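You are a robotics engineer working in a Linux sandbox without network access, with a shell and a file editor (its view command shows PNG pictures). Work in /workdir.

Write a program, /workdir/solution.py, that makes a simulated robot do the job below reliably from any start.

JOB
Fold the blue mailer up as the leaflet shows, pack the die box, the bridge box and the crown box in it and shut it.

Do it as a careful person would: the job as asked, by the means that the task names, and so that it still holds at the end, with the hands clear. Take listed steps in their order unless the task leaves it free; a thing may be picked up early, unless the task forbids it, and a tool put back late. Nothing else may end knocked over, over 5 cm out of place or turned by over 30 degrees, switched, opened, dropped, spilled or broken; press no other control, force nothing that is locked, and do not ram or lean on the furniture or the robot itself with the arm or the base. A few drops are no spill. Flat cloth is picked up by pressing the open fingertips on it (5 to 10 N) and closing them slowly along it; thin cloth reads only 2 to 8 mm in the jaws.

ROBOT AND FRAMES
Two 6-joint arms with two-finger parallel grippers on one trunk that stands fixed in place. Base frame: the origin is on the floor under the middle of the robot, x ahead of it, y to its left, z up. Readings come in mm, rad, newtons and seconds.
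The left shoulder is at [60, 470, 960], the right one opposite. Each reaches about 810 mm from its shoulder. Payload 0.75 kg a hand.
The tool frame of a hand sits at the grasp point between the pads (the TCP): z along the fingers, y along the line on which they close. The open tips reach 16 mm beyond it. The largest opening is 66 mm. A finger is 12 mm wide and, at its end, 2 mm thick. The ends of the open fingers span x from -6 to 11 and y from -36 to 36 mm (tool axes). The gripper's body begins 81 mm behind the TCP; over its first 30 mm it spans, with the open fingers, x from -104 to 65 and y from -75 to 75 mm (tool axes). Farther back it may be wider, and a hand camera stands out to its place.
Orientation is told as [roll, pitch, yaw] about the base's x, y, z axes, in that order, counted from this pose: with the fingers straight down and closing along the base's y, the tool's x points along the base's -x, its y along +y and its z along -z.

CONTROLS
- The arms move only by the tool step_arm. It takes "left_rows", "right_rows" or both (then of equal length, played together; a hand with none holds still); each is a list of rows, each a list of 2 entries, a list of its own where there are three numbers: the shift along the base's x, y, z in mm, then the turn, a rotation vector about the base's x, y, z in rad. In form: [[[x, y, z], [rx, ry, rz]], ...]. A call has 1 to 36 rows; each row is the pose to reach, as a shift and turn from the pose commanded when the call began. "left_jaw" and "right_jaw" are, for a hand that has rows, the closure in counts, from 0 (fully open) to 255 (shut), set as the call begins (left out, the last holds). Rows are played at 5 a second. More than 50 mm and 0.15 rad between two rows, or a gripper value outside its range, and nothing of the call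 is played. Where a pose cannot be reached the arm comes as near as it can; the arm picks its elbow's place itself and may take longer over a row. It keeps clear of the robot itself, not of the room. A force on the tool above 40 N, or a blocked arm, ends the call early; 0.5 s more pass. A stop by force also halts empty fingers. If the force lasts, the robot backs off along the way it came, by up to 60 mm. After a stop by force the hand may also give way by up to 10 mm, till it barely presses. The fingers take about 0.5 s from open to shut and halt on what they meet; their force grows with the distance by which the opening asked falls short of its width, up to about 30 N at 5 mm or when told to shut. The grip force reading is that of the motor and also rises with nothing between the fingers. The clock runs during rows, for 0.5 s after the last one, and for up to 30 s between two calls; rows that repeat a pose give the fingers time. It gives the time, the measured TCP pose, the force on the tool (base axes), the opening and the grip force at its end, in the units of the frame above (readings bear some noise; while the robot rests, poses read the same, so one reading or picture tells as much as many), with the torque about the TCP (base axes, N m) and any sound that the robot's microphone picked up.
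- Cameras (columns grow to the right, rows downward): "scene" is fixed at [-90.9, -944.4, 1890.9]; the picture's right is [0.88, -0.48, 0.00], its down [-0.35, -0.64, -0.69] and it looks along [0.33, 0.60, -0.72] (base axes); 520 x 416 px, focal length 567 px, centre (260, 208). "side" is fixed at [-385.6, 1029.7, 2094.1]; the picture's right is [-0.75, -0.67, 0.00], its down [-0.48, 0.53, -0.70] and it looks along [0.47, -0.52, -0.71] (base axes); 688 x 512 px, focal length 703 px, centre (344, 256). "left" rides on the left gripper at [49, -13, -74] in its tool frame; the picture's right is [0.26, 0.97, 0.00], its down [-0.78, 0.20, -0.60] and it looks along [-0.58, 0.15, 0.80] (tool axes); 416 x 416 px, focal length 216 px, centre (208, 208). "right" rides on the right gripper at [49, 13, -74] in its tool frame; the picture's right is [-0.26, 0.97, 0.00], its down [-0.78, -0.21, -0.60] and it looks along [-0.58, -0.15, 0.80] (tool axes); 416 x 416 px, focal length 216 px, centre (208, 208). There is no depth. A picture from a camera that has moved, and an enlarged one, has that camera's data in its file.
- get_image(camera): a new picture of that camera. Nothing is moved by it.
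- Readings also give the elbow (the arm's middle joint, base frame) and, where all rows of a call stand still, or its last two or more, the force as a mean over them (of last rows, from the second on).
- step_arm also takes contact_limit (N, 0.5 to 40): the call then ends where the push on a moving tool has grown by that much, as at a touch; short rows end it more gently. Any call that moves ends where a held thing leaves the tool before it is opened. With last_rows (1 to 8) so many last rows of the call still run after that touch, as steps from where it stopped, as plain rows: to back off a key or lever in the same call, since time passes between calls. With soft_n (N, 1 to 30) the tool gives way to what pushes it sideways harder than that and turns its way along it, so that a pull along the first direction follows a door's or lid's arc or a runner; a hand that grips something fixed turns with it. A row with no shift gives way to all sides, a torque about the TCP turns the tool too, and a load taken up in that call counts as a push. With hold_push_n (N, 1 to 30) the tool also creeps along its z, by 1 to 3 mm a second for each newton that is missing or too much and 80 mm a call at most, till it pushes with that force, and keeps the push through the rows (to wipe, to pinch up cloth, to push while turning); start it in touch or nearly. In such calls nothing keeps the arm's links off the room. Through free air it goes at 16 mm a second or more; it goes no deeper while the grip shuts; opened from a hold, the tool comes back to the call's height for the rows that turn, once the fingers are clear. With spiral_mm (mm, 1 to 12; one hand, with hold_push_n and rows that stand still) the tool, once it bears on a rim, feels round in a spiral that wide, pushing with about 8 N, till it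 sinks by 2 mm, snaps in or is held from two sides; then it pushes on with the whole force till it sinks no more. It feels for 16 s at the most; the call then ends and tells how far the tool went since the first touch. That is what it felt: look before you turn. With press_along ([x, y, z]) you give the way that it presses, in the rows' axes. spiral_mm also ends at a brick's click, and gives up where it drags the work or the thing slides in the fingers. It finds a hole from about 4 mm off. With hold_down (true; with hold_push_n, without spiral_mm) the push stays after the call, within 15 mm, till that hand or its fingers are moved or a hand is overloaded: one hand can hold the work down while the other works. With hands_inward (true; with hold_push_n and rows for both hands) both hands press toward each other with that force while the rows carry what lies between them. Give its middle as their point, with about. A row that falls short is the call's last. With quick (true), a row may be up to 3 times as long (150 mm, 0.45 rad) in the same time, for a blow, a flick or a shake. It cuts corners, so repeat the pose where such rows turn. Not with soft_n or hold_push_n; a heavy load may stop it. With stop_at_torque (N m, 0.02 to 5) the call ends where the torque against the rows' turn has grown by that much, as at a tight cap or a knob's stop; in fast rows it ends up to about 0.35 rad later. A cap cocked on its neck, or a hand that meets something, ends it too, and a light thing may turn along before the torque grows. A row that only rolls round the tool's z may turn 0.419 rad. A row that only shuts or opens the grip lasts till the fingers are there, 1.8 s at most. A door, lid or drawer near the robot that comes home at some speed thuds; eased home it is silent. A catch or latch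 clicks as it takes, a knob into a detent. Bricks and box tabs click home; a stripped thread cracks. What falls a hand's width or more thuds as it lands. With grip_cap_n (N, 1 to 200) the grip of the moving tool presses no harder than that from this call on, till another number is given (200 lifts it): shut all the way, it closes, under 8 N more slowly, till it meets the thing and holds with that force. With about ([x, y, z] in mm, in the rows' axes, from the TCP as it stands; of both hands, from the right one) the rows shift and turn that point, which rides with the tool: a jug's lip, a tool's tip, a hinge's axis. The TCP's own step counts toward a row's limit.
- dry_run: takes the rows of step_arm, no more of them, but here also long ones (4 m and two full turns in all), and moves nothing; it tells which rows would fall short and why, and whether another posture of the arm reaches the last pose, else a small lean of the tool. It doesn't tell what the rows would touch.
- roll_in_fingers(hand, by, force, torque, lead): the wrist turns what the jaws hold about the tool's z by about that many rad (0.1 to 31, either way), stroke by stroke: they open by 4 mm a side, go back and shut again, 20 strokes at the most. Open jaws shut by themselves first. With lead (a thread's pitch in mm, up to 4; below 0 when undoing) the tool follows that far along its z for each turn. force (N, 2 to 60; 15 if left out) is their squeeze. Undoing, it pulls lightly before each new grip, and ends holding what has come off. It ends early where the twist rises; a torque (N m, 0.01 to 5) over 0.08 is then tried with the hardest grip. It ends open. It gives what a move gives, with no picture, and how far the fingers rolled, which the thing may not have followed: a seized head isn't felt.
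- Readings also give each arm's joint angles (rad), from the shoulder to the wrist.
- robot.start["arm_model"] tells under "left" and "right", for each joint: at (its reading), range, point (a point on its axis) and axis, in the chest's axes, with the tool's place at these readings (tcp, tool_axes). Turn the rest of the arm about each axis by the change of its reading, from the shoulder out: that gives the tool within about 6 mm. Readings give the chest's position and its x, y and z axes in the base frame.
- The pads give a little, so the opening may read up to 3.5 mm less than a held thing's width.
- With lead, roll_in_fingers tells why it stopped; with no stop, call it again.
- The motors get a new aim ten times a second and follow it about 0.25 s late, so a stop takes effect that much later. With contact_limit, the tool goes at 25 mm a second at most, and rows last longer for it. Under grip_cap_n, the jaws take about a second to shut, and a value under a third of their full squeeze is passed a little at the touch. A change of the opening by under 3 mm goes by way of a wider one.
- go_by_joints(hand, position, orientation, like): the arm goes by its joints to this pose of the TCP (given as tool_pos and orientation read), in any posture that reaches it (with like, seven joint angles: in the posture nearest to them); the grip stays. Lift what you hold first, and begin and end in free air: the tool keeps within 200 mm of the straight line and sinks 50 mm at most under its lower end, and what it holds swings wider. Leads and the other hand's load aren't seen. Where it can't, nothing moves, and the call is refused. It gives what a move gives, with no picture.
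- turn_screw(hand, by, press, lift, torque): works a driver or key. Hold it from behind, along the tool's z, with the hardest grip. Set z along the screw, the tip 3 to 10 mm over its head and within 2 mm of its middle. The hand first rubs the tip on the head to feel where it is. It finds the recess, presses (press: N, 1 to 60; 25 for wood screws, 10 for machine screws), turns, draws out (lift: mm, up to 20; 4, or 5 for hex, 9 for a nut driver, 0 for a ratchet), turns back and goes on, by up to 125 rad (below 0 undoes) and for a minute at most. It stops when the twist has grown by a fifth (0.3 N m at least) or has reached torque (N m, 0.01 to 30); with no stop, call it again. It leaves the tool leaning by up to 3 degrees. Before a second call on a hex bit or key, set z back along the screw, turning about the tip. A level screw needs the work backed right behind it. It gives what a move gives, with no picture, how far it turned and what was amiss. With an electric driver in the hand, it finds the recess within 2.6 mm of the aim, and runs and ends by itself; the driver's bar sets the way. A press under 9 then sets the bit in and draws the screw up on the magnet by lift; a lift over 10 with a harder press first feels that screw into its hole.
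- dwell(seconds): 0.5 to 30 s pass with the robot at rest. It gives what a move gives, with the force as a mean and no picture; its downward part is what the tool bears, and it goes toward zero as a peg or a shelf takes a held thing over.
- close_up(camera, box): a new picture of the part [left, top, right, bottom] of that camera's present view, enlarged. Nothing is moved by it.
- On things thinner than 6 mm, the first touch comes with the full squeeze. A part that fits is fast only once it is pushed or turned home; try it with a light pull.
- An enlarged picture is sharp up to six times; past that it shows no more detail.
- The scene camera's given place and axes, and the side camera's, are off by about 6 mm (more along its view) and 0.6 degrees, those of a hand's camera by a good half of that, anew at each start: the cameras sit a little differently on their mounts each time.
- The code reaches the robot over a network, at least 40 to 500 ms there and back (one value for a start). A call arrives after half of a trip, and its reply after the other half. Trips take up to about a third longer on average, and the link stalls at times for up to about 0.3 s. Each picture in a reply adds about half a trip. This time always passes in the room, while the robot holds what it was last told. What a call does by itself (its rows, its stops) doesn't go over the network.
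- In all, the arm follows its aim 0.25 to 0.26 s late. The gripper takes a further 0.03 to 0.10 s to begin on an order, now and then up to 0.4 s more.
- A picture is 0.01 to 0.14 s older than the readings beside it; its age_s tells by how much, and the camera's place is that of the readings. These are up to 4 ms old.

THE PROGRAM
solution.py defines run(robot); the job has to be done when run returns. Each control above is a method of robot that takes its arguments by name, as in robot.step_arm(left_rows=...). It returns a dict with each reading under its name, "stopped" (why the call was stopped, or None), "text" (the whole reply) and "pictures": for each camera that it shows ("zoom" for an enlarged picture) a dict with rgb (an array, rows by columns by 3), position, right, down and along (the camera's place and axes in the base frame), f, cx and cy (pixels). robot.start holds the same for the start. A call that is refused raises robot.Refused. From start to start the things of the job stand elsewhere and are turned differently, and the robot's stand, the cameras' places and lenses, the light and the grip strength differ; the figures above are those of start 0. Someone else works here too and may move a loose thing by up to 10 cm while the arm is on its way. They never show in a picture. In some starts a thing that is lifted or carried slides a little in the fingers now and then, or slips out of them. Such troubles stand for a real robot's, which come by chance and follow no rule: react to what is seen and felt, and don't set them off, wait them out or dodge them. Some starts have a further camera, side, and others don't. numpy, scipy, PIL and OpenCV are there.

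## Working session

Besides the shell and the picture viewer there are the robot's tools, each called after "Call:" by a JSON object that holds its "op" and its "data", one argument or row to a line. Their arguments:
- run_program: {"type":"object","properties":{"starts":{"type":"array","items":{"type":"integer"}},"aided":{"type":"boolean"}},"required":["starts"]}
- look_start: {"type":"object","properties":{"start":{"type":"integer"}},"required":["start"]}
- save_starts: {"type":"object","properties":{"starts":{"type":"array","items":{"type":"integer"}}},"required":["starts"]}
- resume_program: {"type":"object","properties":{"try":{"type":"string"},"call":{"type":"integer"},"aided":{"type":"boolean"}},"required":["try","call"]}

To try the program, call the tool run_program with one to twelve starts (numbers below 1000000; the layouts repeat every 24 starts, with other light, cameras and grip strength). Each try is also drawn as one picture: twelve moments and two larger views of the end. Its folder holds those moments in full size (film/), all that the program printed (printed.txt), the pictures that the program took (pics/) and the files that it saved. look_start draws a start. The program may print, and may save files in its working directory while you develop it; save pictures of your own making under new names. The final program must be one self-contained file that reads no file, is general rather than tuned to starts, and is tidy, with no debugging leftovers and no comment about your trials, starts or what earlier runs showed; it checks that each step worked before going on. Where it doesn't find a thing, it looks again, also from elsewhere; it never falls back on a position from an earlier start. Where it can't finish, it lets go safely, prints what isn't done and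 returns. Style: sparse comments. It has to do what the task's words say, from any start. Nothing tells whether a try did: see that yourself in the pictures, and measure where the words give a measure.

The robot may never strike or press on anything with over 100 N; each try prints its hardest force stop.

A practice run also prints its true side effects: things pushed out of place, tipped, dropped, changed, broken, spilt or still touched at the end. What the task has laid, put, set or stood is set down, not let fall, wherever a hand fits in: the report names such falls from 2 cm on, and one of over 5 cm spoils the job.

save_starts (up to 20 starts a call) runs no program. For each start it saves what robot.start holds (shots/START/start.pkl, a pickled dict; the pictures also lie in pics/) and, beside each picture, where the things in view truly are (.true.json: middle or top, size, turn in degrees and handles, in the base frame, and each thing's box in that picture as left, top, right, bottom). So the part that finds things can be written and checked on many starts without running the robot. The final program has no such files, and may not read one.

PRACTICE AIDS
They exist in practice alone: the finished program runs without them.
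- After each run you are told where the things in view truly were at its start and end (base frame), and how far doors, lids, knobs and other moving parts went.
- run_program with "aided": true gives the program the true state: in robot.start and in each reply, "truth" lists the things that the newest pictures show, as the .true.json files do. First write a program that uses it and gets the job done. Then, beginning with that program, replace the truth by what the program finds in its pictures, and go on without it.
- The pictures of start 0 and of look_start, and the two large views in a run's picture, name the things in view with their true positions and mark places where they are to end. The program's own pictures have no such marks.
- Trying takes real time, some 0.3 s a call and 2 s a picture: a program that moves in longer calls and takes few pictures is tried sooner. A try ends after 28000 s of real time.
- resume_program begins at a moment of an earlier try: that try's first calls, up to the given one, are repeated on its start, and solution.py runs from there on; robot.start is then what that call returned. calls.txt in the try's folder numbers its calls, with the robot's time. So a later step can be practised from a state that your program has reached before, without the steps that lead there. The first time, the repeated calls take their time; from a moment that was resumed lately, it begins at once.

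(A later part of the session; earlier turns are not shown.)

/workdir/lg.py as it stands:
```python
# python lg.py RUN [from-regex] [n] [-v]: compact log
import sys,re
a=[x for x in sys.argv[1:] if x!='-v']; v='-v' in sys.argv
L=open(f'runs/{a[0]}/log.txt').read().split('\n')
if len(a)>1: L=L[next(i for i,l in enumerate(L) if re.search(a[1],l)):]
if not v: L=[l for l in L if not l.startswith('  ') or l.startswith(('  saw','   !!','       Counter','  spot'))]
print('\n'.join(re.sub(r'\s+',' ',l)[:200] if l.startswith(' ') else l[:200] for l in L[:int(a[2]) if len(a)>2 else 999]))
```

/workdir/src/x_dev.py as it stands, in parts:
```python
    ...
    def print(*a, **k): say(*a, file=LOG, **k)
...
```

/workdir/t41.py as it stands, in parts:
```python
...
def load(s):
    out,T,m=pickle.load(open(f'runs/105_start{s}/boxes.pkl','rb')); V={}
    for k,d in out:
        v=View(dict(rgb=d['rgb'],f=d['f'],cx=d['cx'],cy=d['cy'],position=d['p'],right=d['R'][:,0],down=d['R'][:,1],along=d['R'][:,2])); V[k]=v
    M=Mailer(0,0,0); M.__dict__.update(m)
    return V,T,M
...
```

View /workdir/runs/108_start12/film.png

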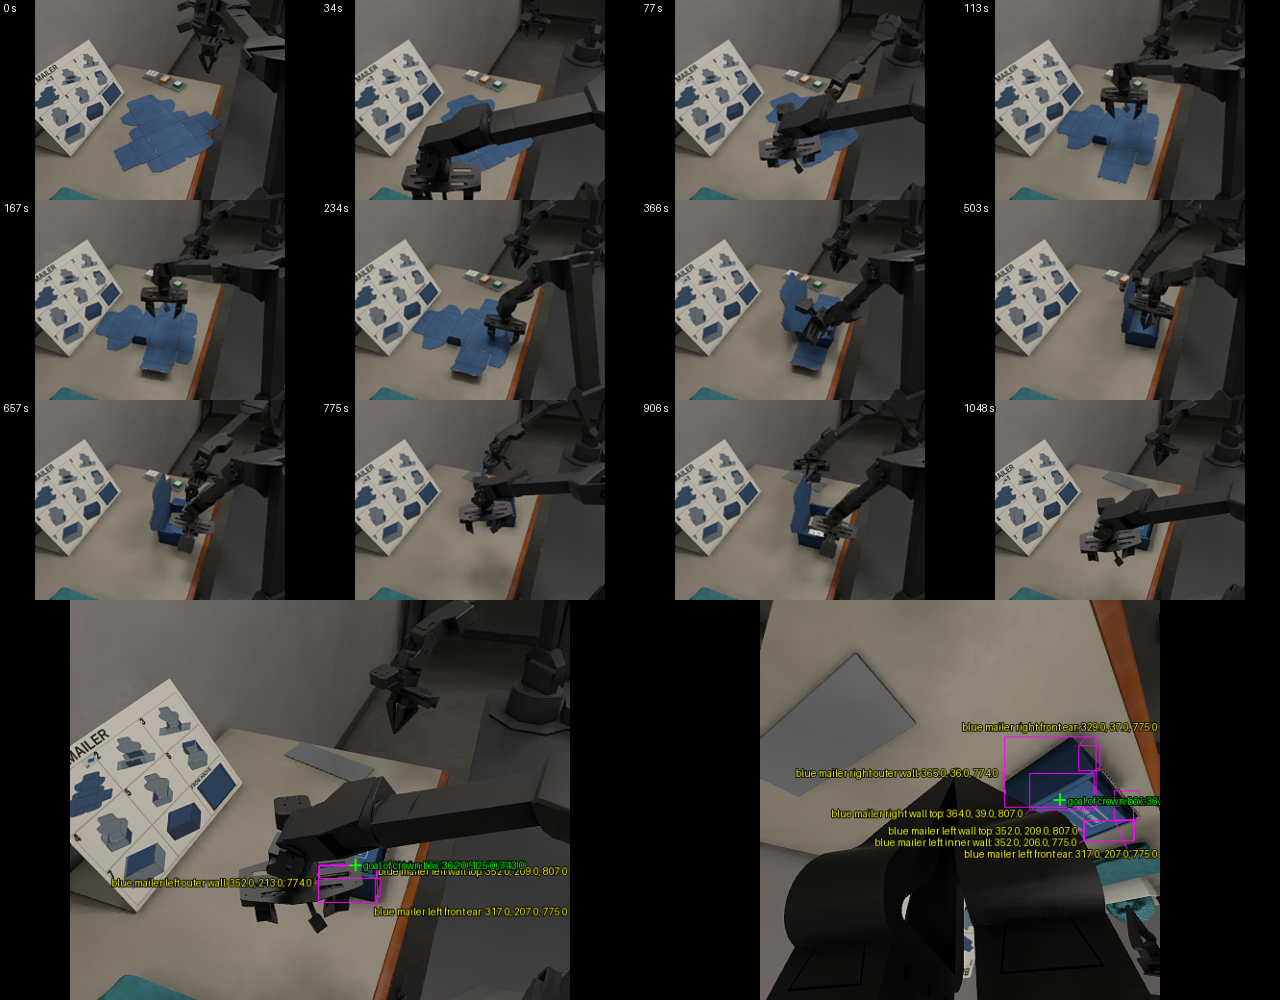

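```bash
cd /workdir; ls -l --time-style=full-iso runs/108_start8/{log.txt,calls.txt,z00_look.png,film.png} runs/108_start12/{log.txt,calls.txt,z00_look.png,film.png} | awk '{print $7,$9}'; ls runs/108_start12/pics | wc -l; awk '{print $2,$3}' runs/108_start12/calls.txt | head -3; grep -o 'step_arm\|get_image\|close_up\|go_by_joints' runs/108_start12/calls.txt | sort | uniq -c; python lg.py 108_start8 'fold the back wall'
```

```text
00:00:00.000000000 runs/108_start12/calls.txt
00:00:00.000000000 runs/108_start12/film.png
05:38:17.074921276 runs/108_start12/log.txt
05:20:51.918968213 runs/108_start12/z00_look.png
00:00:00.000000000 runs/108_start8/calls.txt
00:00:00.000000000 runs/108_start8/film.png
05:31:10.653698336 runs/108_start8/log.txt
05:20:49.330968329 runs/108_start8/z00_look.png
520
2.6 s
4.7 s
5.4 s
    106 close_up
    150 get_image
      2 go_by_joints
    486 step_arm
fold the back wall
 Counter({'the platform': 3, 'q1+': 2, 'q2-': 2, 'q5-': 1, "body ('front_ear', 1)": 1, 'body front': 1})
 Counter({'q4-': 5, 'q5+': 2, 'q2-': 2, 'q5-': 1})
 Counter({'the platform': 2, 'q1+': 2, 'q2-': 2, 'q5-': 1, 'the table': 1, "body ('front_ear', 1)": 1, 'body front': 1})
 Counter({'q4-': 5, 'q2-': 2, 'q5-': 1, 'q1+': 1, 'q5+': 1})
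 saw z13 #231 t372 [361.8 115.7] 5.7 e[ 4.8 2.7 -0.5] 0.7 0.75 ba=68 rbe=4(-1)
fold the left outer wall
hook 50
 saw z14 #246 t398 [360.5 115.3] 5.3 e[ 5.5 1.3 -0.5] 0.3 0.72 lo=44? li=40(35) rbe=3(-1)
stand the back wall up
 saw z15 #251 t403 [353.1 106.3] 7.0 e[ 5.1 1.3 -1.5] 1.0 0.67 fr=83? ba=87 li=40(35) rbe=3(-1)
fold the left wall top
 saw z16 #275 t423 [350.4 105. ] 8.4 e[5.4 2. 0.5] 0.4 0.78 lt=39? li=35(42) rbe=3(-1)
lock the left side
 saw z17 #302 t454 [352.2 105.7] 7.5 e[ 5.2 2.7 -0.5] 0.5 0.66 lo=50 lt=41(34) li=63(70) rfe=-61? rbe=3(-1)
lock the left side
 !! stopped in row 1 (left hand): the force on the tool passed its limit at 40 N (the readings are from after the stop); the commanded pose is now the measured one None []
could not lock the left side: a move was cut short: stopped in row 1 (left hand): the force on the tool passed its limit at 40 N (the readings are from after the stop); the commanded pose is now the m
 saw z18 #318 t477 [357.1 100.6] 7.4 e[ 5.1 1.6 -1.5] 0.4 0.61 lt=19(3) li=62(73) rbe=3(-1)
fold the left wall top
 saw z19 #342 t501 [357.6 103.5] 6.9 e[ 5.6 2.5 -0.5] 0.9 0.75 lo=45? lt=48? li=36(73) rfe=-67 rbe=3(-1)
lock the left side
 !! stopped in row 1 (left hand): the force on the tool passed its limit at 40 N (the readings are from after the stop); the commanded pose is now the measured one None []
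could not lock the left side: a move was cut short: stopped in row 1 (left hand): the force on the tool passed its limit at 40 N (the readings are from after the stop); the commanded pose is now the m
 saw z20 #359 t525 [360. 100.2] 7.1 e[ 5. 2.2 -1.5] 0.1 0.68 lt=42? li=36(72) rbe=3(-1)
lock the left side
 !! stopped in row 2 (left hand): the held thing left the tool; the commanded pose is now the measured one None []
could not lock the left side: a move was cut short: stopped in row 2 (left hand): the held thing left the tool; the commanded pose is now the measured one
 saw z21 #378 t554 [355.7 102.7] 7.5 e[ 4.7 1.7 -1.5] 0.5 0.66 lt=53? li=36(76) rfe=-63 rbe=3(-1)
lock the left side
 !! stopped in row 1 (left hand): the force on the tool passed its limit at 40 N (the readings are from after the stop); the commanded pose is now the measured one None []
could not lock the left side: a move was cut short: stopped in row 1 (left hand): the force on the tool passed its limit at 40 N (the readings are from after the stop); the commanded pose is now the m
 saw z22 #394 t579 [361.9 98.8] 7.0 e[ 4.9 1.8 -1.5] 0.0 0.72 lt=38? li=38(75) rbe=3(-1)
lock the left side
 !! stopped in row 4 (left hand): the force on the tool passed its limit at 42 N (the readings are from after the stop); the commanded pose is now the measured one None []
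could not lock the left side: a move was cut short: stopped in row 4 (left hand): the force on the tool passed its limit at 42 N (the readings are from after the stop); the commanded pose is now the m
 saw z23 #406 t602 [367.6 96. ] 6.7 e[ 4.6 3. -0.5] 0.7 0.74 li=38(76) rbe=3(-1)
Traceback (most recent call last):
<run_path>.Trouble: could not lock the left side
```

```bash
cd /workdir; python lg.py 108_start8 'fold the left wall top' 48 -v; echo; python lg.py 108_start12 'fold the left wall top' 44 -v | tail -32;  python lg.py 108_start12 'fold the right side' 40 -v
```

```text
fold the left wall top
 left z[0.17, -0.22, -0.96]>[0.17, -0.05, -0.98] x[ 0. 1. -0.2] other at[ 64.5 -67.7 34.5] z[0.0, 0.88, -0.47] x[-0.1 -0.5 -0.9] gap 100
 up #255 at[-3.8 87.9 85.5] e[ 2.2 -2.5 5.8] F[-4. 9. 2.] w0.1 [348.0, 105.0, 742.0] 88.6 1.9 40.2
 crimp #257 at[-4.2 82.4 80.9] e[ 1.8 -4.1 4.2] F[-2. 8. 3.] w0.1 [347.0, 104.0, 741.0] 90.3 5.1 51.2
 crimp #259 at[-6.8 78.7 76.1] e[-0.8 -6.5 1.5] F[-0. 8. 4.] w0.1 [346.0, 103.0, 741.0] 90.4 9.6 66.8
 crimp #261 at[-11.1 74. 73.5] e[-5.1 -9.2 0.4] F[-1. 12. 9.] w0.1 [345.0, 102.0, 741.0] 90.5 18.1 71.6
 crimp #263 at[-12.8 69. 71.8] e[ -6.8 -12.3 0.2] F[1. 7. 8.] w0.1 [345.0, 102.0, 741.0] 90.4 30.8 70.6
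 crimp #265 at[-14. 70.3 67.3] e[-8. -9.4 -1.9] F[-0. 5. 9.] w0.1 [345.0, 102.0, 741.0] 88.6 44.4 77.7
 crimp #267 at[-14.4 72.3 64.5] e[-8.4 -6.9 -2.2] F[ 1. -2. 8.] w0.1 [345.0, 102.0, 741.0] 84.7 54.5 75.8
 crimp #269 at[-14.1 72.8 63.7] e[-8.1 -6.4 -1.9] F[ 1. -4. 12.] w0.1 [345.0, 102.0, 741.0] 84.7 54.8 76.3
 saw z16 #275 t423 [350.4 105. ] 8.4 e[5.4 2. 0.5] 0.4 0.78 lt=39? li=35(42) rbe=3(-1)
lock the left side
 left z[0.1, -0.21, -0.97]>[0.1, -0.03, -0.99] x[1. 0. 0.1] other at[ 65.7 -68.4 34.5] z[0.02, 0.88, -0.47] x[-0.1 -0.5 -0.9] gap 99
 roll #278 at[-2.9 78.1 71.8] e[ 3.1 -6.1 6.9] F[ 4. -7. -3.] w66.0 [346.0, 103.0, 742.0] 79.7 35.2 52.8
 roll #280 at[-2.7 65.1 69.8] e[ 3.3 -1.7 6.1] F[-5. 12. 3.] w50.4 [346.0, 102.0, 742.0] 90.4 32.9 49.6
 roll #282 at[-1.9 63.3 38.6] e[ 4.1 -2.7 7.2] F[-4. 10. 4.] w50.3 [347.0, 101.0, 741.0] 90.4 50.4 73.5
 roll #284 at[-2.9 75.9 19.4] e[ 3.1 -8.8 8.3] F[ 0. -4. 4.] w29.5 [349.0, 98.0, 741.0] 89.1 54.7 108.2
 full #290 at[-7.2 84.6 11.5] e[-1.2 -0.1 0.4] F[ 1. -1. -0.] w8.6 [348.0, 102.0, 742.0] 90.4 57.4 122.1 83.5 88.1
 slid #293 at[-7.8 84.4 2.1] e[-1.8 -0.3 -3. ] F[ 1. -2. 10.] w9.1 [348.0, 102.0, 741.0] 90.4 60.5 119.1 83.4 88.1
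 left #297 at[-13.6 90.1 90.2] e[ 0.8 2.5 -0.4] F[-1. 1. -6.] w36.4 [347.0, 104.0, 742.0] 50.5 33.5 69.8 None 88.2
 saw z17 #302 t454 [352.2 105.7] 7.5 e[ 5.2 2.7 -0.5] 0.5 0.66 lo=50 lt=41(34) li=63(70) rfe=-61? rbe=3(-1)
lock the left side
 left z[0.1, -0.21, -0.97]>[0.1, -0.03, -0.99] x[1. 0. 0.1] other at[ 65. -67.7 34.5] z[0.01, 0.88, -0.47] x[-0.1 -0.5 -0.9] gap 99
 roll #305 at[-3.3 79.5 73.2] e[ 2.7 -4.7 8.3] F[ 3. -4. 2.] w65.8 [348.0, 103.0, 741.0] 70.6 20.2 69.5
 roll #307 at[-2.4 59.4 76.3] e[ 3.6 -7.3 12.7] F[-5. 8. 12.] w63.3 [350.0, 100.0, 741.0] 87.2 -21.4 94.7
 roll #309 at[-1.3 62.3 44.4] e[ 4.7 -3.7 13. ] F[-6. 12. 16.] w56.6 [351.0, 98.0, 741.0] 80.7 -12.5 127.6
 roll #311 at[-0.6 59. 39.6] e[ 5.4 -25.8 28.6] F[-4. -3. 28.] w56.3 [351.0, 98.0, 741.0] 85.2 -7.1 123.8
 !! stopped in row 1 (left hand): the force on the tool passed its limit at 40 N (the readings are from after the stop); the commanded pose is now the measured one None []
could not lock the left side: a move was cut short: stopped in row 1 (left hand): the force on the tool passed its limit at 40 N (the readings are from after the stop); the commanded pose is now the m
 saw z18 #318 t477 [357.1 100.6] 7.4 e[ 5.1 1.6 -1.5] 0.4 0.61 lt=19(3) li=62(73) rbe=3(-1)
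fold the left wall top
 left z[0.17, -0.22, -0.96]>[0.17, -0.05, -0.98] x[ 0. 1. -0.2] other at[ 60.9 -61.9 34.5] z[0.01, 0.88, -0.47] x[-0.1 -0.5 -0.9] gap 100
 up #322 at[-2.7 81. 82.7] e[ 3.3 -3.2 8. ] F[-4. 10. 1.] w0.0 [352.0, 99.0, 742.0] 80.5 4.7 77.0
 crimp #324 at[-5.8 78.2 80.5] e[ 0.2 -6. 5.8] F[-2. 6. 2.] w0.0 [352.0, 99.0, 742.0] 76.9 7.1 84.1
 crimp #326 at[-11.9 74.2 74.9] e[-5.9 -9.7 1.9] F[-1. 3. 4.] w0.0 [352.0, 99.0, 742.0] 73.5 9.9 92.6
 crimp #328 at[-21. 67.5 71.8] e[-15. -15.8 -1.3] F[-1. 6. 3.] w0.0 [351.0, 99.0, 742.0] 70.6 11.2 97.4
 crimp #330 at[-22.1 67. 67.8] e[-16.1 -14.3 -3.8] F[-1. 3. 4.] w0.0 [351.0, 99.0, 742.0] 70.0 13.2 102.1
 crimp #332 at[-22.4 68.4 66.2] e[-16.4 -11.4 -3. ] F[-4. 3. 6.] w0.0 [351.0, 99.0, 742.0] 69.5 13.3 102.6
 crimp #334 at[-21.9 69.6 65.7] e[-15.9 -9.7 -0.9] F[-5. 0. 11.] w0.0 [351.0, 100.0, 742.0] 69.5 13.3 102.7
 crimp #336 at[-21.8 70.4 64.9] e[-15.8 -8.9 -0.7] F[-3. -3. 15.] w0.0 [351.0, 100.0, 742.0] 69.4 13.3 102.9
 saw z19 #342 t501 [357.6 103.5] 6.9 e[ 5.6 2.5 -0.5] 0.9 0.75 lo=45? lt=48? li=36(73) rfe=-67 rbe=3(-1)
lock the left side
 left z[0.21, -0.2, -0.96]>[0.21, -0.03, -0.98] x[1. 0. 0.2] other at[ 60.5 -64.2 34.5] z[0.0, 0.88, -0.47] x[-0.1 -0.5 -0.9] gap 102
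 roll #345 at[-1.1 80. 74.1] e[ 4.9 -4.2 8.7] F[ 4. -7. -4.] w65.9 [352.0, 100.0, 742.0] 70.9 3.5 73.4
 roll #347 at[-0.9 61.7 76.8] e[ 5.1 -5. 12.6] F[-4. 8. 9.] w60.9 [353.0, 99.0, 742.0] 88.8 -23.8 83.2
 roll #349 at[ 1.7 59.9 52. ] e[ 7.7 -6.1 20.2] F[-7. 11. 17.] w59.7 [355.0, 97.0, 742.0] 83.9 -33.6 128.2
 roll #351 at[ 1.3 66.3 34.3] e[ 7.3 -18.5 22.7] F[-0. -5. 20.] w55.0 [355.0, 97.0, 742.0] 78.7 -4.2 120.0
 !! stopped in row 1 (left hand): the force on the tool passed its limit at 40 N (the readings are from after the stop); the commanded pose is now the measured one None []

 left z[0.1, -0.21, -0.97]>[0.1, -0.03, -0.99] x[1. 0. 0.1] other at[ 63.9 -69.1 34.5] z[0.03, 0.88, -0.47] x[-0.1 -0.5 -0.9] gap 100
 roll #283 at[-5.4 84.4 64.5] e[ 0.6 0.1 -0.5] F[ 5. -8. -4.] w65.6 [342.0, 104.0, 742.0] 69.3 58.8 44.3
 roll #285 at[-5.9 68.2 63.2] e[ 0.1 1.4 -0.5] F[-4. 9. 3.] w49.9 [342.0, 105.0, 742.0] 90.2 50.1 39.5
 roll #287 at[-5.1 66.7 31.9] e[0.9 0.7 0.5] F[-4. 8. 3.] w50.2 [342.0, 104.0, 741.0] 89.1 74.4 55.9
 roll #289 at[-5.4 80.5 13.8] e[ 0.6 -4.2 2.7] F[-0. -4. 5.] w30.0 [343.0, 103.0, 741.0] 89.8 86.9 77.5
 !! stopped in row 2 (left hand): the held thing left the tool; the commanded pose is now the measured one None []
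could not lock the left side: a move was cut short: stopped in row 2 (left hand): the held thing left the tool; the commanded pose is now the measured one
 saw z17 #299 t457 [345.6 109.2] 8.5 e[ 4.6 2.2 -0.5] -0.5 0.53 lo=89? lt=91(70) li=43? rfe=-60(-65)
lock the left side
 left z[0.1, -0.21, -0.97]>[0.1, -0.03, -0.99] x[1. 0. 0.1] other at[ 65.4 -71.3 34.5] z[0.01, 0.88, -0.47] x[-0.1 -0.5 -0.9] gap 99
 roll #302 at[-1. 80.6 71.1] e[ 5. -3.6 6.2] F[ 6. -6. -4.] w66.0 [341.0, 108.0, 742.0] 89.8 69.6 107.7
 roll #304 at[-3.4 65.4 69. ] e[ 2.6 -1.3 5.3] F[-4. 10. 2.] w50.1 [342.0, 106.0, 742.0] 90.4 68.9 108.4
 roll #306 at[-1.7 62.1 38.7] e[ 4.3 -3.9 7.4] F[-4. 9. 3.] w50.1 [344.0, 105.0, 742.0] 89.9 55.3 69.8
 roll #308 at[-2.7 78.3 18.2] e[ 3.3 -6.4 7.1] F[ 1. -4. 4.] w30.2 [344.0, 105.0, 742.0] 88.8 70.5 92.3
 full #312 at[-5.8 87. 10.4] e[ 0.2 2.2 -0.6] F[-1. -1. 3.] w8.3 [341.0, 108.0, 742.0] 89.9 71.9 108.3 82.5 87.5
 slid #315 at[-7.5 86.9 3.6] e[-1.5 2.2 -1.5] F[ 3. -4. 9.] w9.6 [340.0, 108.0, 742.0] 89.9 73.2 106.9 82.6 87.8
 left #319 at[-11.7 84.7 93.6] e[ 2.6 -2.8 3. ] F[-1. 1. -5.] w36.2 [340.0, 109.0, 742.0] 89.8 73.4 105.7 None 87.9
 saw z18 #324 t491 [343.6 109.7] 8.5 e[ 3.6 1.7 -0.5] 0.5 0.51 lfe=82(90) lt=79(73) li=107
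press the left side home
 left z[0.17, 0.0, -0.98]>[0.17, 0.0, -0.98] x[-0. 1. 0.] other at[ 67.3 -72.1 34.5] z[0.01, 0.88, -0.47] x[-0.1 -0.5 -0.9] gap 99
 !! None None ['heard: click, click']
 seat #330 at[-6.4 86.2 67.5] e[-0.4 1.2 1.1] F[ 3. -0. 26.] w0.0 [340.0, 108.0, 742.0] 82.9 None 88.1
 saw z19 #336 t506 [344. 109.1] 8.5 e[ 4. 1.1 -0.5] 0.5 0.57 lfe=83(90) lt=86 li=94
let go of the mailer
 saw z20 #344 t521 [344.2 109.7] 8.6 e[4.2 1.7 0.5] 0.6 0.70 lfe=89 lbe=90?
steady the mailer from the left
 Counter({'the platform': 8})
could not steady the mailer from the left: the hands cannot get at the front
 saw z21 #348 t525 [345. 109.1] 8.5 e[5. 1.1 0.5] 0.5 0.69
make room to steady the mailer from the left
 saw z22 #363 t543 [361.6 123.4] 5.6 e[4.6 1.4 0.5] -0.4 0.63
steady the mailer from the left
fold the right side
 right z[0.0, 0.41, -0.91]>[0.0, 0.41, -0.91] x[ 1. -0. 0.] other at[-59.1 52.7 44.4] z[0.05, -0.34, -0.94] x[-0. -0.9 0.3] gap 38
 tipped #398 at[ -4.2 -204.2 73.6] e[3.8 4.6 7.4] F[ 9. 7. -4.] w66.3 [362.0, 120.0, 753.0] 0.2 0.4 0.5
 tipped [362.0, 120.0, 753.0] -85.0 7 bw=83 fw=86 lbe=90 lfe=90 liw=95 low=90 lwt=84 rfe=83
 under #404 at[ -7.1 -150.5 77.5] e[ 0.9 -0.3 5. ] F[-0. -2. -7.] w66.3 [363.0, 121.0, 741.0] 30.1 10.1 9.3
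 over #406 at[ -5.6 -79.4 123.1] e[2.4 1.2 5.2] F[-10. -14. -1.] w20.4 [363.0, 121.0, 741.0] 85.2 6.3 5.6
 over #408 at[ -4.4 -47.5 112.4] e[ 3.6 -1.2 7.5] F[-11. -16. 2.] w20.4 [363.0, 121.0, 741.0] 90.4 24.5 13.7
 over #410 at[ -4.7 -27.8 84.2] e[ 3.3 3.5 11. ] F[ -9. -13. 3.] w19.8 [363.0, 121.0, 741.0] 90.2 64.3 13.4
 over #412 at[ -4. -27.6 69.8] e[ 4. 5.1 10.8] F[2. 2. 5.] w19.8 [363.0, 121.0, 741.0] 88.7 82.7 12.0
 over #414 at[ -5.7 -31.9 57.3] e[ 2.3 7. 11.1] F[ 7. 12. 2.] w19.8 [363.0, 121.0, 741.0] 88.1 89.1 22.9
 over #416 at[ -8.1 -37.6 52.9] e[-0.1 10.4 15.8] F[10. 15. -2.] w19.6 [363.0, 121.0, 741.0] 87.9 89.4 32.5
 saw z27 #422 t628 [365.7 120.3] 5.3 e[3.7 2.3 0.5] 0.3 0.61 ro=45? rt=45(48) ri=27(13)
lock the right side
 right z[0.21, 0.3, -0.93]>[0.21, 0.14, -0.97] x[ 1. -0.1 0.2] other at[-62.3 55.7 44.4] z[0.05, -0.34, -0.94] x[-0. -0.9 0.3] gap 38
 roll #425 at[ -3.6 -78.7 71. ] e[2.4 4.2 8.5] F[ 7. 12. -4.] w66.1 [362.0, 118.0, 741.0] 79.0 66.1 16.7
 roll #427 at[ -0.3 -66.8 70.6] e[ 5.7 -1.1 8.6] F[ -9. -15. 4.] w50.3 [362.0, 118.0, 741.0] 90.4 59.4 15.7
 roll #429 at[ 2.8 -65.6 42. ] e[ 8.8 -0.1 12.5] F[ -7. -14. 6.] w50.2 [363.0, 119.0, 741.0] 90.4 86.6 29.8
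 roll #431 at[ -0.7 -76.4 30.2] e[ 5.3 8.2 19.9] F[ 5. 10. 1.] w30.0 [362.0, 119.0, 742.0] 89.7 88.5 63.6
 full #437 at[ -6.8 -85. 10.1] e[-0.8 -0.4 -0.2] F[-8. -8. 5.] w10.6 [360.0, 117.0, 742.0] 89.8 69.5 109.4 86.1 None
 slid #440 at[ -9.9 -86.2 1.7] e[-3.9 -1.6 -2.5] F[ 1. 3. 15.] w11.8 [360.0, 116.0, 742.0] 89.9 69.3 109.7 86.1 None
 left #444 at[-18.5 -94.8 90.8] e[4.1 0.7 3. ] F[ 8. 13. -2.] w35.6 [358.0, 114.0, 742.0] 51.2 50.4 63.8 86.2 None
 saw z28 #449 t661 [362.1 117. ] 3.8 e[ 4.1 3. -0.5] -0.2 0.58 ro=52? rt=50 ri=64
lock the right side
 right z[0.1, 0.26, -0.96]>[0.1, 0.09, -0.99] x[ 1. -0. 0.1] other at[-60. 57. 44.4] z[0.06, -0.34, -0.94] x[ 0. -0.9 0.3] gap 35
 roll #452 at[ -2.7 -82. 70.2] e[3.3 1.7 6.7] F[ 9. 11. -4.] w65.7 [358.0, 115.0, 742.0] 69.1 50.4 63.7
 roll #454 at[ -1.4 -67.2 69.3] e[ 4.6 -1. 6.7] F[ -7. -14. 2.] w50.9 [359.0, 115.0, 741.0] 89.7 50.3 63.6
 roll #456 at[ -0.6 -66.8 37.7] e[ 5.4 -1. 7.5] F[ -9. -17. 4.] w47.3 [359.0, 115.0, 741.0] 90.4 55.9 69.7
 roll #458 at[ -0.3 -79. 24.9] e[ 5.7 5.7 14.5] F[ 9. 15. -3.] w30.3 [360.0, 117.0, 741.0] 88.5 69.7 89.0
 full #464 at[ -8.8 -85. 8.9] e[-2.8 -0.4 -1.5] F[-6. -6. 3.] w8.7 [359.0, 115.0, 742.0] 90.0 68.8 111.3 86.4 None
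 slid #467 at[ -9.7 -86. 0.7] e[-3.7 -1.3 -3.7] F[ 5. 8. 15.] w10.0 [359.0, 114.0, 742.0] 89.7 77.5 102.8 86.4 None
 left #471 at[-13.2 -92.6 91.1] e[ 1.2 -1. 1.4] F[10. 15. -2.] w35.5 [359.0, 115.0, 741.0] 89.7 77.0 102.2 86.5 None
 saw z29 #476 t694 [362.5 117.5] 4.0 e[3.5 2.5 0.5] 0.0 0.58 ro=90? rt=85(77) ri=101
press the right side home
 right z[0.17, 0.14, -0.98]>[0.17, 0.14, -0.98] x[ 0. -1. -0.1] other at[-60.2 56.9 44.4] z[0.06, -0.34, -0.94] x[ 0. -0.9 0.3] gap 37
 !! None None ['heard: click, click']
 seat #483 at[ -6.2 -86.8 67.2] e[-0.2 -1.8 0.2] F[ 6. 5. 24.] w0.0 [359.0, 115.0, 741.0] 81.9 86.5 None
 saw z30 #489 t708 [362.1 117.9] 4.0 e[3.1 2.9 0.5] -0.0 0.56 ri=103(98)
let go of the mailer
 saw z31 #497 t721 [363.1 117.5] 3.5 e[5.1 2.5 0.5] -0.5 0.55 ri=95?
bring the mailer to the boxes
```

```bash
cd /workdir; cat src/model.py | head -75
```

```text
# ---------------------------------------------------------------- the mailer
# Mailer axes: u toward the lid, v to the left, w up from the card's middle plane.
TABLE = 740.0
CARD = 3.0
HALF_U, HALF_V, WALL = 56.5, 88.25, 65.0


def _mirror(half):
    return half + [(u, -v) for u, v in reversed(half)]


def _arc(u, v, r, a0, a1, n):
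    return [(u + r * np.cos(a), v + r * np.sin(a)) for a in np.radians(np.linspace(a0, a1, n))]


def _panels():
    """name: (parent, a point on the crease, direction away from it, outline)"""
    ear = [(59.9, 85), (59.9, 133.7), (63.5, 137.3), (103.3, 137.3), (117.2, 113.1), (119.7, 85)]
    wing = [(125.0, 76.7), (126.5, 86.6), (129.9, 96.5), (135.8, 105.8), (144.8, 114.5), (156.4, 124),
            (169.7, 133.4), (204.5, 133.4), (225.0, 76.7)]
    out = {
        'base': (None, (0, 0), (1, 0), _mirror([(-HALF_U, HALF_V), (HALF_U, HALF_V)])),
        'front': ('base', (-HALF_U, 0), (-1, 0), _mirror([(-121.5, 86), (-HALF_U, 86)])),
        'back': ('base', (HALF_U, 0), (1, 0), _mirror([(HALF_U, 86), (121.5, 86)])),
        'lid': ('back', (121.5, 0), (1, 0), _mirror([(121.5, 78), (231.3, 78)])),
        'tuck': ('lid', (231.3, 0), (1, 0), _mirror([(231.3, 72.7)] + _arc(268.5, 50.7, 22, 90, 0, 5))),
    }
    for s in (1, -1):
        def side(points, su=1):
            return [(su * u, s * v) for u, v in points]
        out['front_ear', s] = ('front', (0, 85 * s), (0, s), side(ear, -1))
        out['back_ear', s] = ('back', (0, 85 * s), (0, s), side(ear))
        out['wing', s] = ('lid', (0, 76.7 * s), (0, s), side(wing))
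        out['outer', s] = ('base', (0, HALF_V * s), (0, s),
                           side([(-58, HALF_V), (-58, 153.25), (58, 153.25), (58, HALF_V)]))
        out['top', s] = (('outer', s), (0, 153.25 * s), (0, s),
                         side([(-53.8, 153.25), (-53.8, 160.25), (53.8, 160.25), (53.8, 153.25)]))
        out['inner', s] = (('top', s), (0, 160.25 * s), (0, s),
                           side([(-53.8, 160.25), (-50.8, 223.2), (50.8, 223.2), (53.8, 160.25)]))
    return out


PANELS = _panels()
NAMES = list(PANELS)
INDEX = {n: i for i, n in enumerate(NAMES)}
PARENT = [INDEX.get(PANELS[n][0], -1) for n in NAMES]
PIVOT = np.array([[*PANELS[n][1], 0] for n in NAMES], float)
AXIS = np.cross([[*PANELS[n][2], 0] for n in NAMES], [0, 0, 1.0])
OUTLINE = [np.array(PANELS[n][3], float) for n in NAMES]
MOVES = np.eye(len(NAMES), dtype=bool)
for _i in range(1, len(NAMES)):
    MOVES[_i] |= MOVES[PARENT[_i]]


def _inside(i, uv, margin=0.0):
    """Which of these points of the flat blank lie in panel i, grown by margin."""
    a = OUTLINE[i]
    e = np.roll(a, -1, 0) - a
    n = np.column_stack([e[:, 1], -e[:, 0]]) / np.linalg.norm(e, axis=1)[:, None]
    n *= np.sign(((a - a.mean(0)) * n).sum(1))[:, None]
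    return (uv @ n.T - (a * n).sum(1) < margin).all(-1)


def _edge_samples(step=4.0):
    """Rows of panel, u, v, outward normal, and the crease that the edge lies on (0 for a cut edge)."""
    rows = []

    def add(i, a, b, centre, sign=1):
        a, b = np.asarray(a, float), np.asarray(b, float)
        length = np.linalg.norm(b - a)
        n = np.array([b[1] - a[1], a[0] - b[0]]) / length
        n *= sign * np.sign(n @ (a - centre))
        count = max(1, int(length / step))
        for t in (np.arange(count) + 0.5) / count:
            p = a + t * (b - a)
```

```bash
cd /workdir; for r in 108_start8 108_start12; do echo $r; grep -E '^  (shut|flip|raised|taken|up|tipped|under|gripped|set|pushed|left|seat|free|press|tuck) #' runs/$r/log.txt | sed -E 's/ +/ /g' | cut -d' ' -f2- | sed -E 's/ w[0-9].*//' | head -32; done; sed -n '250,256p' runs/108_start8/calls.txt | cut -c1-300
```

```text
108_start8
shut #37 at[ 85.7 104.7 0.7] e[1.7 0.5 0.5] F[-1. 3. 25.]
flip #39 at[86.3 89. 21.7] e[ 2.3 -0.2 -4.1] F[-4. 18. 18.]
shut #78 at[ 1.8 192.3 0.7] e[1.8 2.1 0.4] F[-4. 4. 24.]
flip #80 at[ 0.6 177.1 25.3] e[ 0.6 1.4 -1.2] F[-2. 11. 24.]
shut #93 at[ 1.3 186.9 0.5] e[ 1.3 -3.3 0.3] F[-2. 1. 24.]
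flip #95 at[ -0.5 176.1 23.6] e[-0.5 0.8 -2.5] F[-1. 11. 22.]
shut #120 at[-90.4 25.1 0.4] e[-1.9 0.1 0.2] F[-4. 5. 25.]
flip #122 at[-62.7 34.5 13.4] e[ 11.9 9.5 -14. ] F[-9. 8. 4.]
shut #135 at[-90.2 23.3 0.1] e[-1.7 -1.7 -0.2] F[-5. 3. 23.]
flip #137 at[-62.9 33.1 14.3] e[ 11.5 8.1 -12.7] F[-3. 3. 3.]
raised #217 at[44.3 87.4 54.9] e[ 3.7 -3. 5.1] F[ 4. -4. -1.]
taken #223 at[ 67.6 -72.2 33.2] e[ 0.1 1.8 -0.5] F[-6. -4. 3.]
up #255 at[-3.8 87.9 85.5] e[ 2.2 -2.5 5.8] F[-4. 9. 2.]
left #297 at[-13.6 90.1 90.2] e[ 0.8 2.5 -0.4] F[-1. 1. -6.]
up #322 at[-2.7 81. 82.7] e[ 3.3 -3.2 8. ] F[-4. 10. 1.]
108_start12
shut #40 at[ 81.9 109.1 1.7] e[-2.1 4.8 1.5] F[ 8. 3. 12.]
flip #42 at[81.8 89.2 21.4] e[-2.2 2. -1.9] F[-7. 7. 22.]
shut #80 at[ 1.8 191.3 0.8] e[1.8 1.1 0.5] F[-4. 3. 26.]
flip #82 at[ 2.2 174.5 26.7] e[ 2.2 -0.7 0.8] F[-2. 11. 25.]
shut #96 at[ 0.2 189.3 0.4] e[ 0.2 -0.9 0. ] F[-4. 3. 22.]
flip #98 at[ -0.5 176.6 23.8] e[-0.5 1.9 -1.5] F[-2. 12. 24.]
shut #112 at[-90.1 23.5 0.8] e[-1.6 -1.5 0.6] F[-4. 3. 27.]
flip #114 at[-64.8 39.4 6.6] e[ 9.4 14.4 -20.2] F[-9. 8. 5.]
shut #129 at[-89.9 22.5 1. ] e[-1.5 -2.5 0.8] F[-5. 3. 23.]
flip #131 at[-65.2 39.8 6.9] e[ 8.7 14.8 -19.5] F[-10. 8. 4.]
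shut #146 at[-87.4 26.1 0.8] e[1. 1.1 0.5] F[-3. 3. 23.]
flip #148 at[-75.6 24.7 26.7] e[-0.1 -0.3 -1.8] F[-13. 4. 22.]
raised #224 at[41.3 88.3 51. ] e[ 0.7 -2.1 1.1] F[ 3. -2. 2.]
taken #231 at[ 68.3 -73.5 35. ] e[0.8 0.5 1.2] F[12. 8. -3.]
up #260 at[-6.4 92.3 79.3] e[-0.4 1.8 -0.5] F[-4. 8. 3.]
left #319 at[-11.7 84.7 93.6] e[ 2.6 -2.8 3. ] F[-1. 1. -5.]
seat #330 at[-6.4 86.2 67.5] e[-0.4 1.2 1.1] F[ 3. -0. 26.]
pushed #379 at[ 53.2 -41.8 46.9] e[-0.9 6.6 5.9] F[-9. -9. 5.]
pushed #389 at[-42.1 -47.2 53.8] e[3.9 1.7 8.3] F[ 1. -2. 3.]
tipped #398 at[ -4.2 -204.2 73.6] e[3.8 4.6 7.4] F[ 9. 7. -4.]
under #404 at[ -7.1 -150.5 77.5] e[ 0.9 -0.3 5. ] F[-0. -2. -7.]
left #444 at[-18.5 -94.8 90.8] e[4.1 0.7 3. ] F[ 8. 13. -2.]
left #471 at[-13.2 -92.6 91.1] e[ 1.2 -1. 1.4] F[10. 15. -2.]
seat #483 at[ -6.2 -86.8 67.2] e[-0.2 -1.8 0.2] F[ 6. 5. 24.]
gripped #524 at[ 151.6 -287.6 8.1] e[ 1.7 1.1 -0.1] F[-21. -4. 3.]
set #537 at[-2. 32.4 8.4] e[-6. -3.7 -1.9] F[-13. -11. 8.]
gripped #553 at[ 78.1 -246.2 11.4] e[0.8 0.2 2.2] F[-8. -2. 2.]
set #564 at[ 27.2 -30.8 15.4] e[-0.8 -2. 3.5] F[-12. -10. 10.]
gripped #582 at[ 7.9 -205. 7.1] e[-2. -0.7 -0.4] F[-1. -0. 3.]
set #596 at[-20.8 -30. 5. ] e[-3.8 -5.2 -0.6] F[4. 2. 5.]
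tuck #651 at[ 56. -55.9 179.8] e[0. 2.1 4.7] F[2. 1. 4.]
pushed #663 at[ 68.9 -25.2 129.3] e[-3.4 6.6 8.3] F[-10. -8. 3.]
250 403.6 s close_up
251 403.7 s get_image
252 405.2 s step_arm
253 407.1 s step_arm
254 410.1 s step_arm
255 410.2 s get_image
256 411.2 s step_arm
```

```bash
cd /workdir; python lg.py 108_start8 'raise the front wall' 16 -v;  python lg.py 108_start12 'raise the front wall' 16 -v; python - <<'E'
import pickle,glob,numpy as np,re
np.set_printoptions(precision=0,suppress=True,linewidth=200)
for r in ('108_start8','108_start12'):
  print(r)
  for f in sorted(glob.glob(f'runs/{r}/state_*.pkl'),key=lambda f:int(re.findall(r'(\d+)\.pkl',f)[0]))[:30:3]:
    d=pickle.load(open(f,'rb'))
    print(f[-8:-4],*[f"{(a['q']-a['goal'])*1000} w{a['way']}" for a in d['_arms']])
E
```

```text
raise the front wall
rock 54
 !! stopped in row 1 (left hand): the force on the tool passed its limit at 40 N (the readings are from after the stop); the commanded pose is now the measured one None []
could not raise the front wall: a move was cut short: stopped in row 1 (left hand): the force on the tool passed its limit at 40 N (the readings are from after the stop); the commanded pose is now the
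 saw z6 #114 t183 [406.7 152.6] 10.0 e[ 3.7 3.6 -0.5] 1.0 0.92
raise the front wall
rock 54
 shut #120 at[-90.4 25.1 0.4] e[-1.9 0.1 0.2] F[-4. 5. 25.] w61.6 [403.0, 149.0, 742.0] 0.3
 flip #122 at[-62.7 34.5 13.4] e[ 11.9 9.5 -14. ] F[-9. 8. 4.] w0.2 [409.0, 152.0, 742.0] 0.2
 saw z7 #129 t209 [412.7 155.6] 7.4 e[ 3.7 3.6 -0.5] 0.4 0.91
raise the front wall
rock 54
 shut #135 at[-90.2 23.3 0.1] e[-1.7 -1.7 -0.2] F[-5. 3. 23.] w60.7 [410.0, 152.0, 742.0] 0.4
 flip #137 at[-62.9 33.1 14.3] e[ 11.5 8.1 -12.7] F[-3. 3. 3.] w15.9 [417.0, 155.0, 742.0] 13.2
 saw z8 #144 t234 [420.7 159.1] 5.0 e[ 3.7 4.1 -0.5] 1.0 0.86 fr=13
fold the front wall
raise the front wall
rock 54
 shut #112 at[-90.1 23.5 0.8] e[-1.6 -1.5 0.6] F[-4. 3. 27.] w60.2 [401.0, 146.0, 742.0] 0.1
 flip #114 at[-64.8 39.4 6.6] e[ 9.4 14.4 -20.2] F[-9. 8. 5.] w0.1 [396.0, 156.0, 742.0] 0.0
 saw z6 #121 t192 [408.9 156.3] 6.6 e[ 3.9 2.3 -0.5] -0.4 0.89
raise the front wall
rock 54
 shut #129 at[-89.9 22.5 1. ] e[-1.5 -2.5 0.8] F[-5. 3. 23.] w59.2 [405.0, 154.0, 742.0] 0.1
 flip #131 at[-65.2 39.8 6.9] e[ 8.7 14.8 -19.5] F[-10. 8. 4.] w0.0 [401.0, 165.0, 742.0] 0.0
 saw z7 #138 t219 [413.3 163.8] 4.5 e[ 4.3 1.8 -0.5] 0.5 0.88
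raise the front wall
rock 54
 shut #146 at[-87.4 26.1 0.8] e[1. 1.1 0.5] F[-3. 3. 23.] w64.5 [412.0, 162.0, 742.0] 0.4
 flip #148 at[-75.6 24.7 26.7] e[-0.1 -0.3 -1.8] F[-13. 4. 22.] w62.2 [412.0, 162.0, 741.0] 50.6
 saw z8 #154 t245 [415.7 164.2] 4.3 e[ 3.7 2.2 -0.5] 0.3 0.84 fr=22
fold the front wall
108_start8
e_32 [-3. -8.  9.  1.  1. -5.] w[-1.  1. -1. -1.  1. -1.] [ 1. -5.  6.  2.  3.  1.] w[ 1.  1. -1.  1.  1.  1.]
e_72 [-1.  1. -1.  5.  3. -7.] w[-1. -1.  1.  1.  1.  1.] [-5. -7.  7. -2.  3. -6.] w[-1. -1.  1. -1.  1. -1.]
_114 [ -4.  -3. -14.  -1.   1.  -4.] w[ 1. -1. -1. -1.  1.  1.] [ -7. -14.   8.  -2.   3.  -8.] w[-1. -1.  1. -1.  1. -1.]
_156 [-1. -7. -8. -4. -6.  2.] w[ 1.  1. -1. -1.  1.  1.] [-2. -1.  3.  2.  1. -5.] w[ 1. -1.  1. -1.  1.  1.]
_209 [-1. -2. -6.  2. -4. -3.] w[ 1. -1. -1. -1.  1.  1.] [ 2. -8. 15. -2. -8. -4.] w[ 1. -1.  1. -1.  1.  1.]
_251 [ -3.  -8. -17.   2.   2.  -8.] w[ 1.  1.  1. -1. -1.  1.] [ 11.  -3.  -2. -74. -12.  14.] w[ 1. -1.  1.  1. -1. -1.]
_318 [-11.   6. -45.  39.  52. -49.] w[ 1. -1.  1. -1. -1. -1.] [ -1.  -8.   5. -81. -12.   7.] w[ 1. -1.  1.  1. -1. -1.]
_378 [ -8.  18. -47.  21.  48. -21.] w[ 1. -1. -1. -1.  1. -1.] [  3.  -7.   0. -81.  -7.  18.] w[ 1. -1.  1.  1. -1. -1.]
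108_start12
e_32 [-2. -2.  6. -0. -4.  5.] w[-1.  1. -1. -1. -1. -1.] [  6.   9. -18.  -0.  11.   2.] w[ 1.  1. -1.  1.  1.  1.]
e_75 [-1. -2.  1.  5.  3. -5.] w[-1. -1.  1.  1.  1.  1.] [-6. -1. -8.  5. 10. -9.] w[-1. -1.  1.  1.  1. -1.]
_121 [-2.  1. -6.  4.  6.  2.] w[-1. -1.  1.  1. -1. -1.] [ -8.  -6.  -6.   5.  10. -11.] w[-1. -1.  1.  1.  1. -1.]
_166 [ 3. -2.  6.  1.  0.  4.] w[ 1.  1. -1. -1.  1.  1.] [-5. -4.  2. -2.  1. -8.] w[ 1. -1.  1. -1.  1.  1.]
_215 [ 4.  1.  1. -3.  0.  8.] w[ 1. -1. -1. -1.  1.  1.] [ 4.  0. -3. -4.  4.  5.] w[ 1. -1.  1. -1.  1.  1.]
_256 [-3. -2. -2.  7. -1. -3.] w[ 1.  1.  1. -1. -1.  1.] [  7.  -7.  -1. -60.  -8.   0.] w[ 1. -1.  1.  1. -1. -1.]
_324 [ -9.   5. -34.  53.  42. -66.] w[ 1. -1.  1. -1. -1. -1.] [ 12. -12.   6. -58. -15.  -1.] w[ 1. -1.  1.  1. -1. -1.]
_348 [-11.   1. -20.  38.  12. -47.] w[-1.  1. -1. -1. -1. -1.] [  4.  16. -58.  -7.  32.  -1.] w[ 1.  1. -1. -1. -1.  1.]
_385 [-3. -2. -0. -3.  2. 17.] w[-1.  1. -0. -1. -1.  1.] [  2.   7. -35.  -4.  16.  -0.] w[ 1.  1. -1. -1.  1.  1.]
_449 [ -1.   9. -23.   2.  24.  11.] w[-1.  1. -1.  1.  1. -1.] [  4.  15. -56. -10.  33.  -4.] w[-1.  1. -1.  1.  1.  1.]
```

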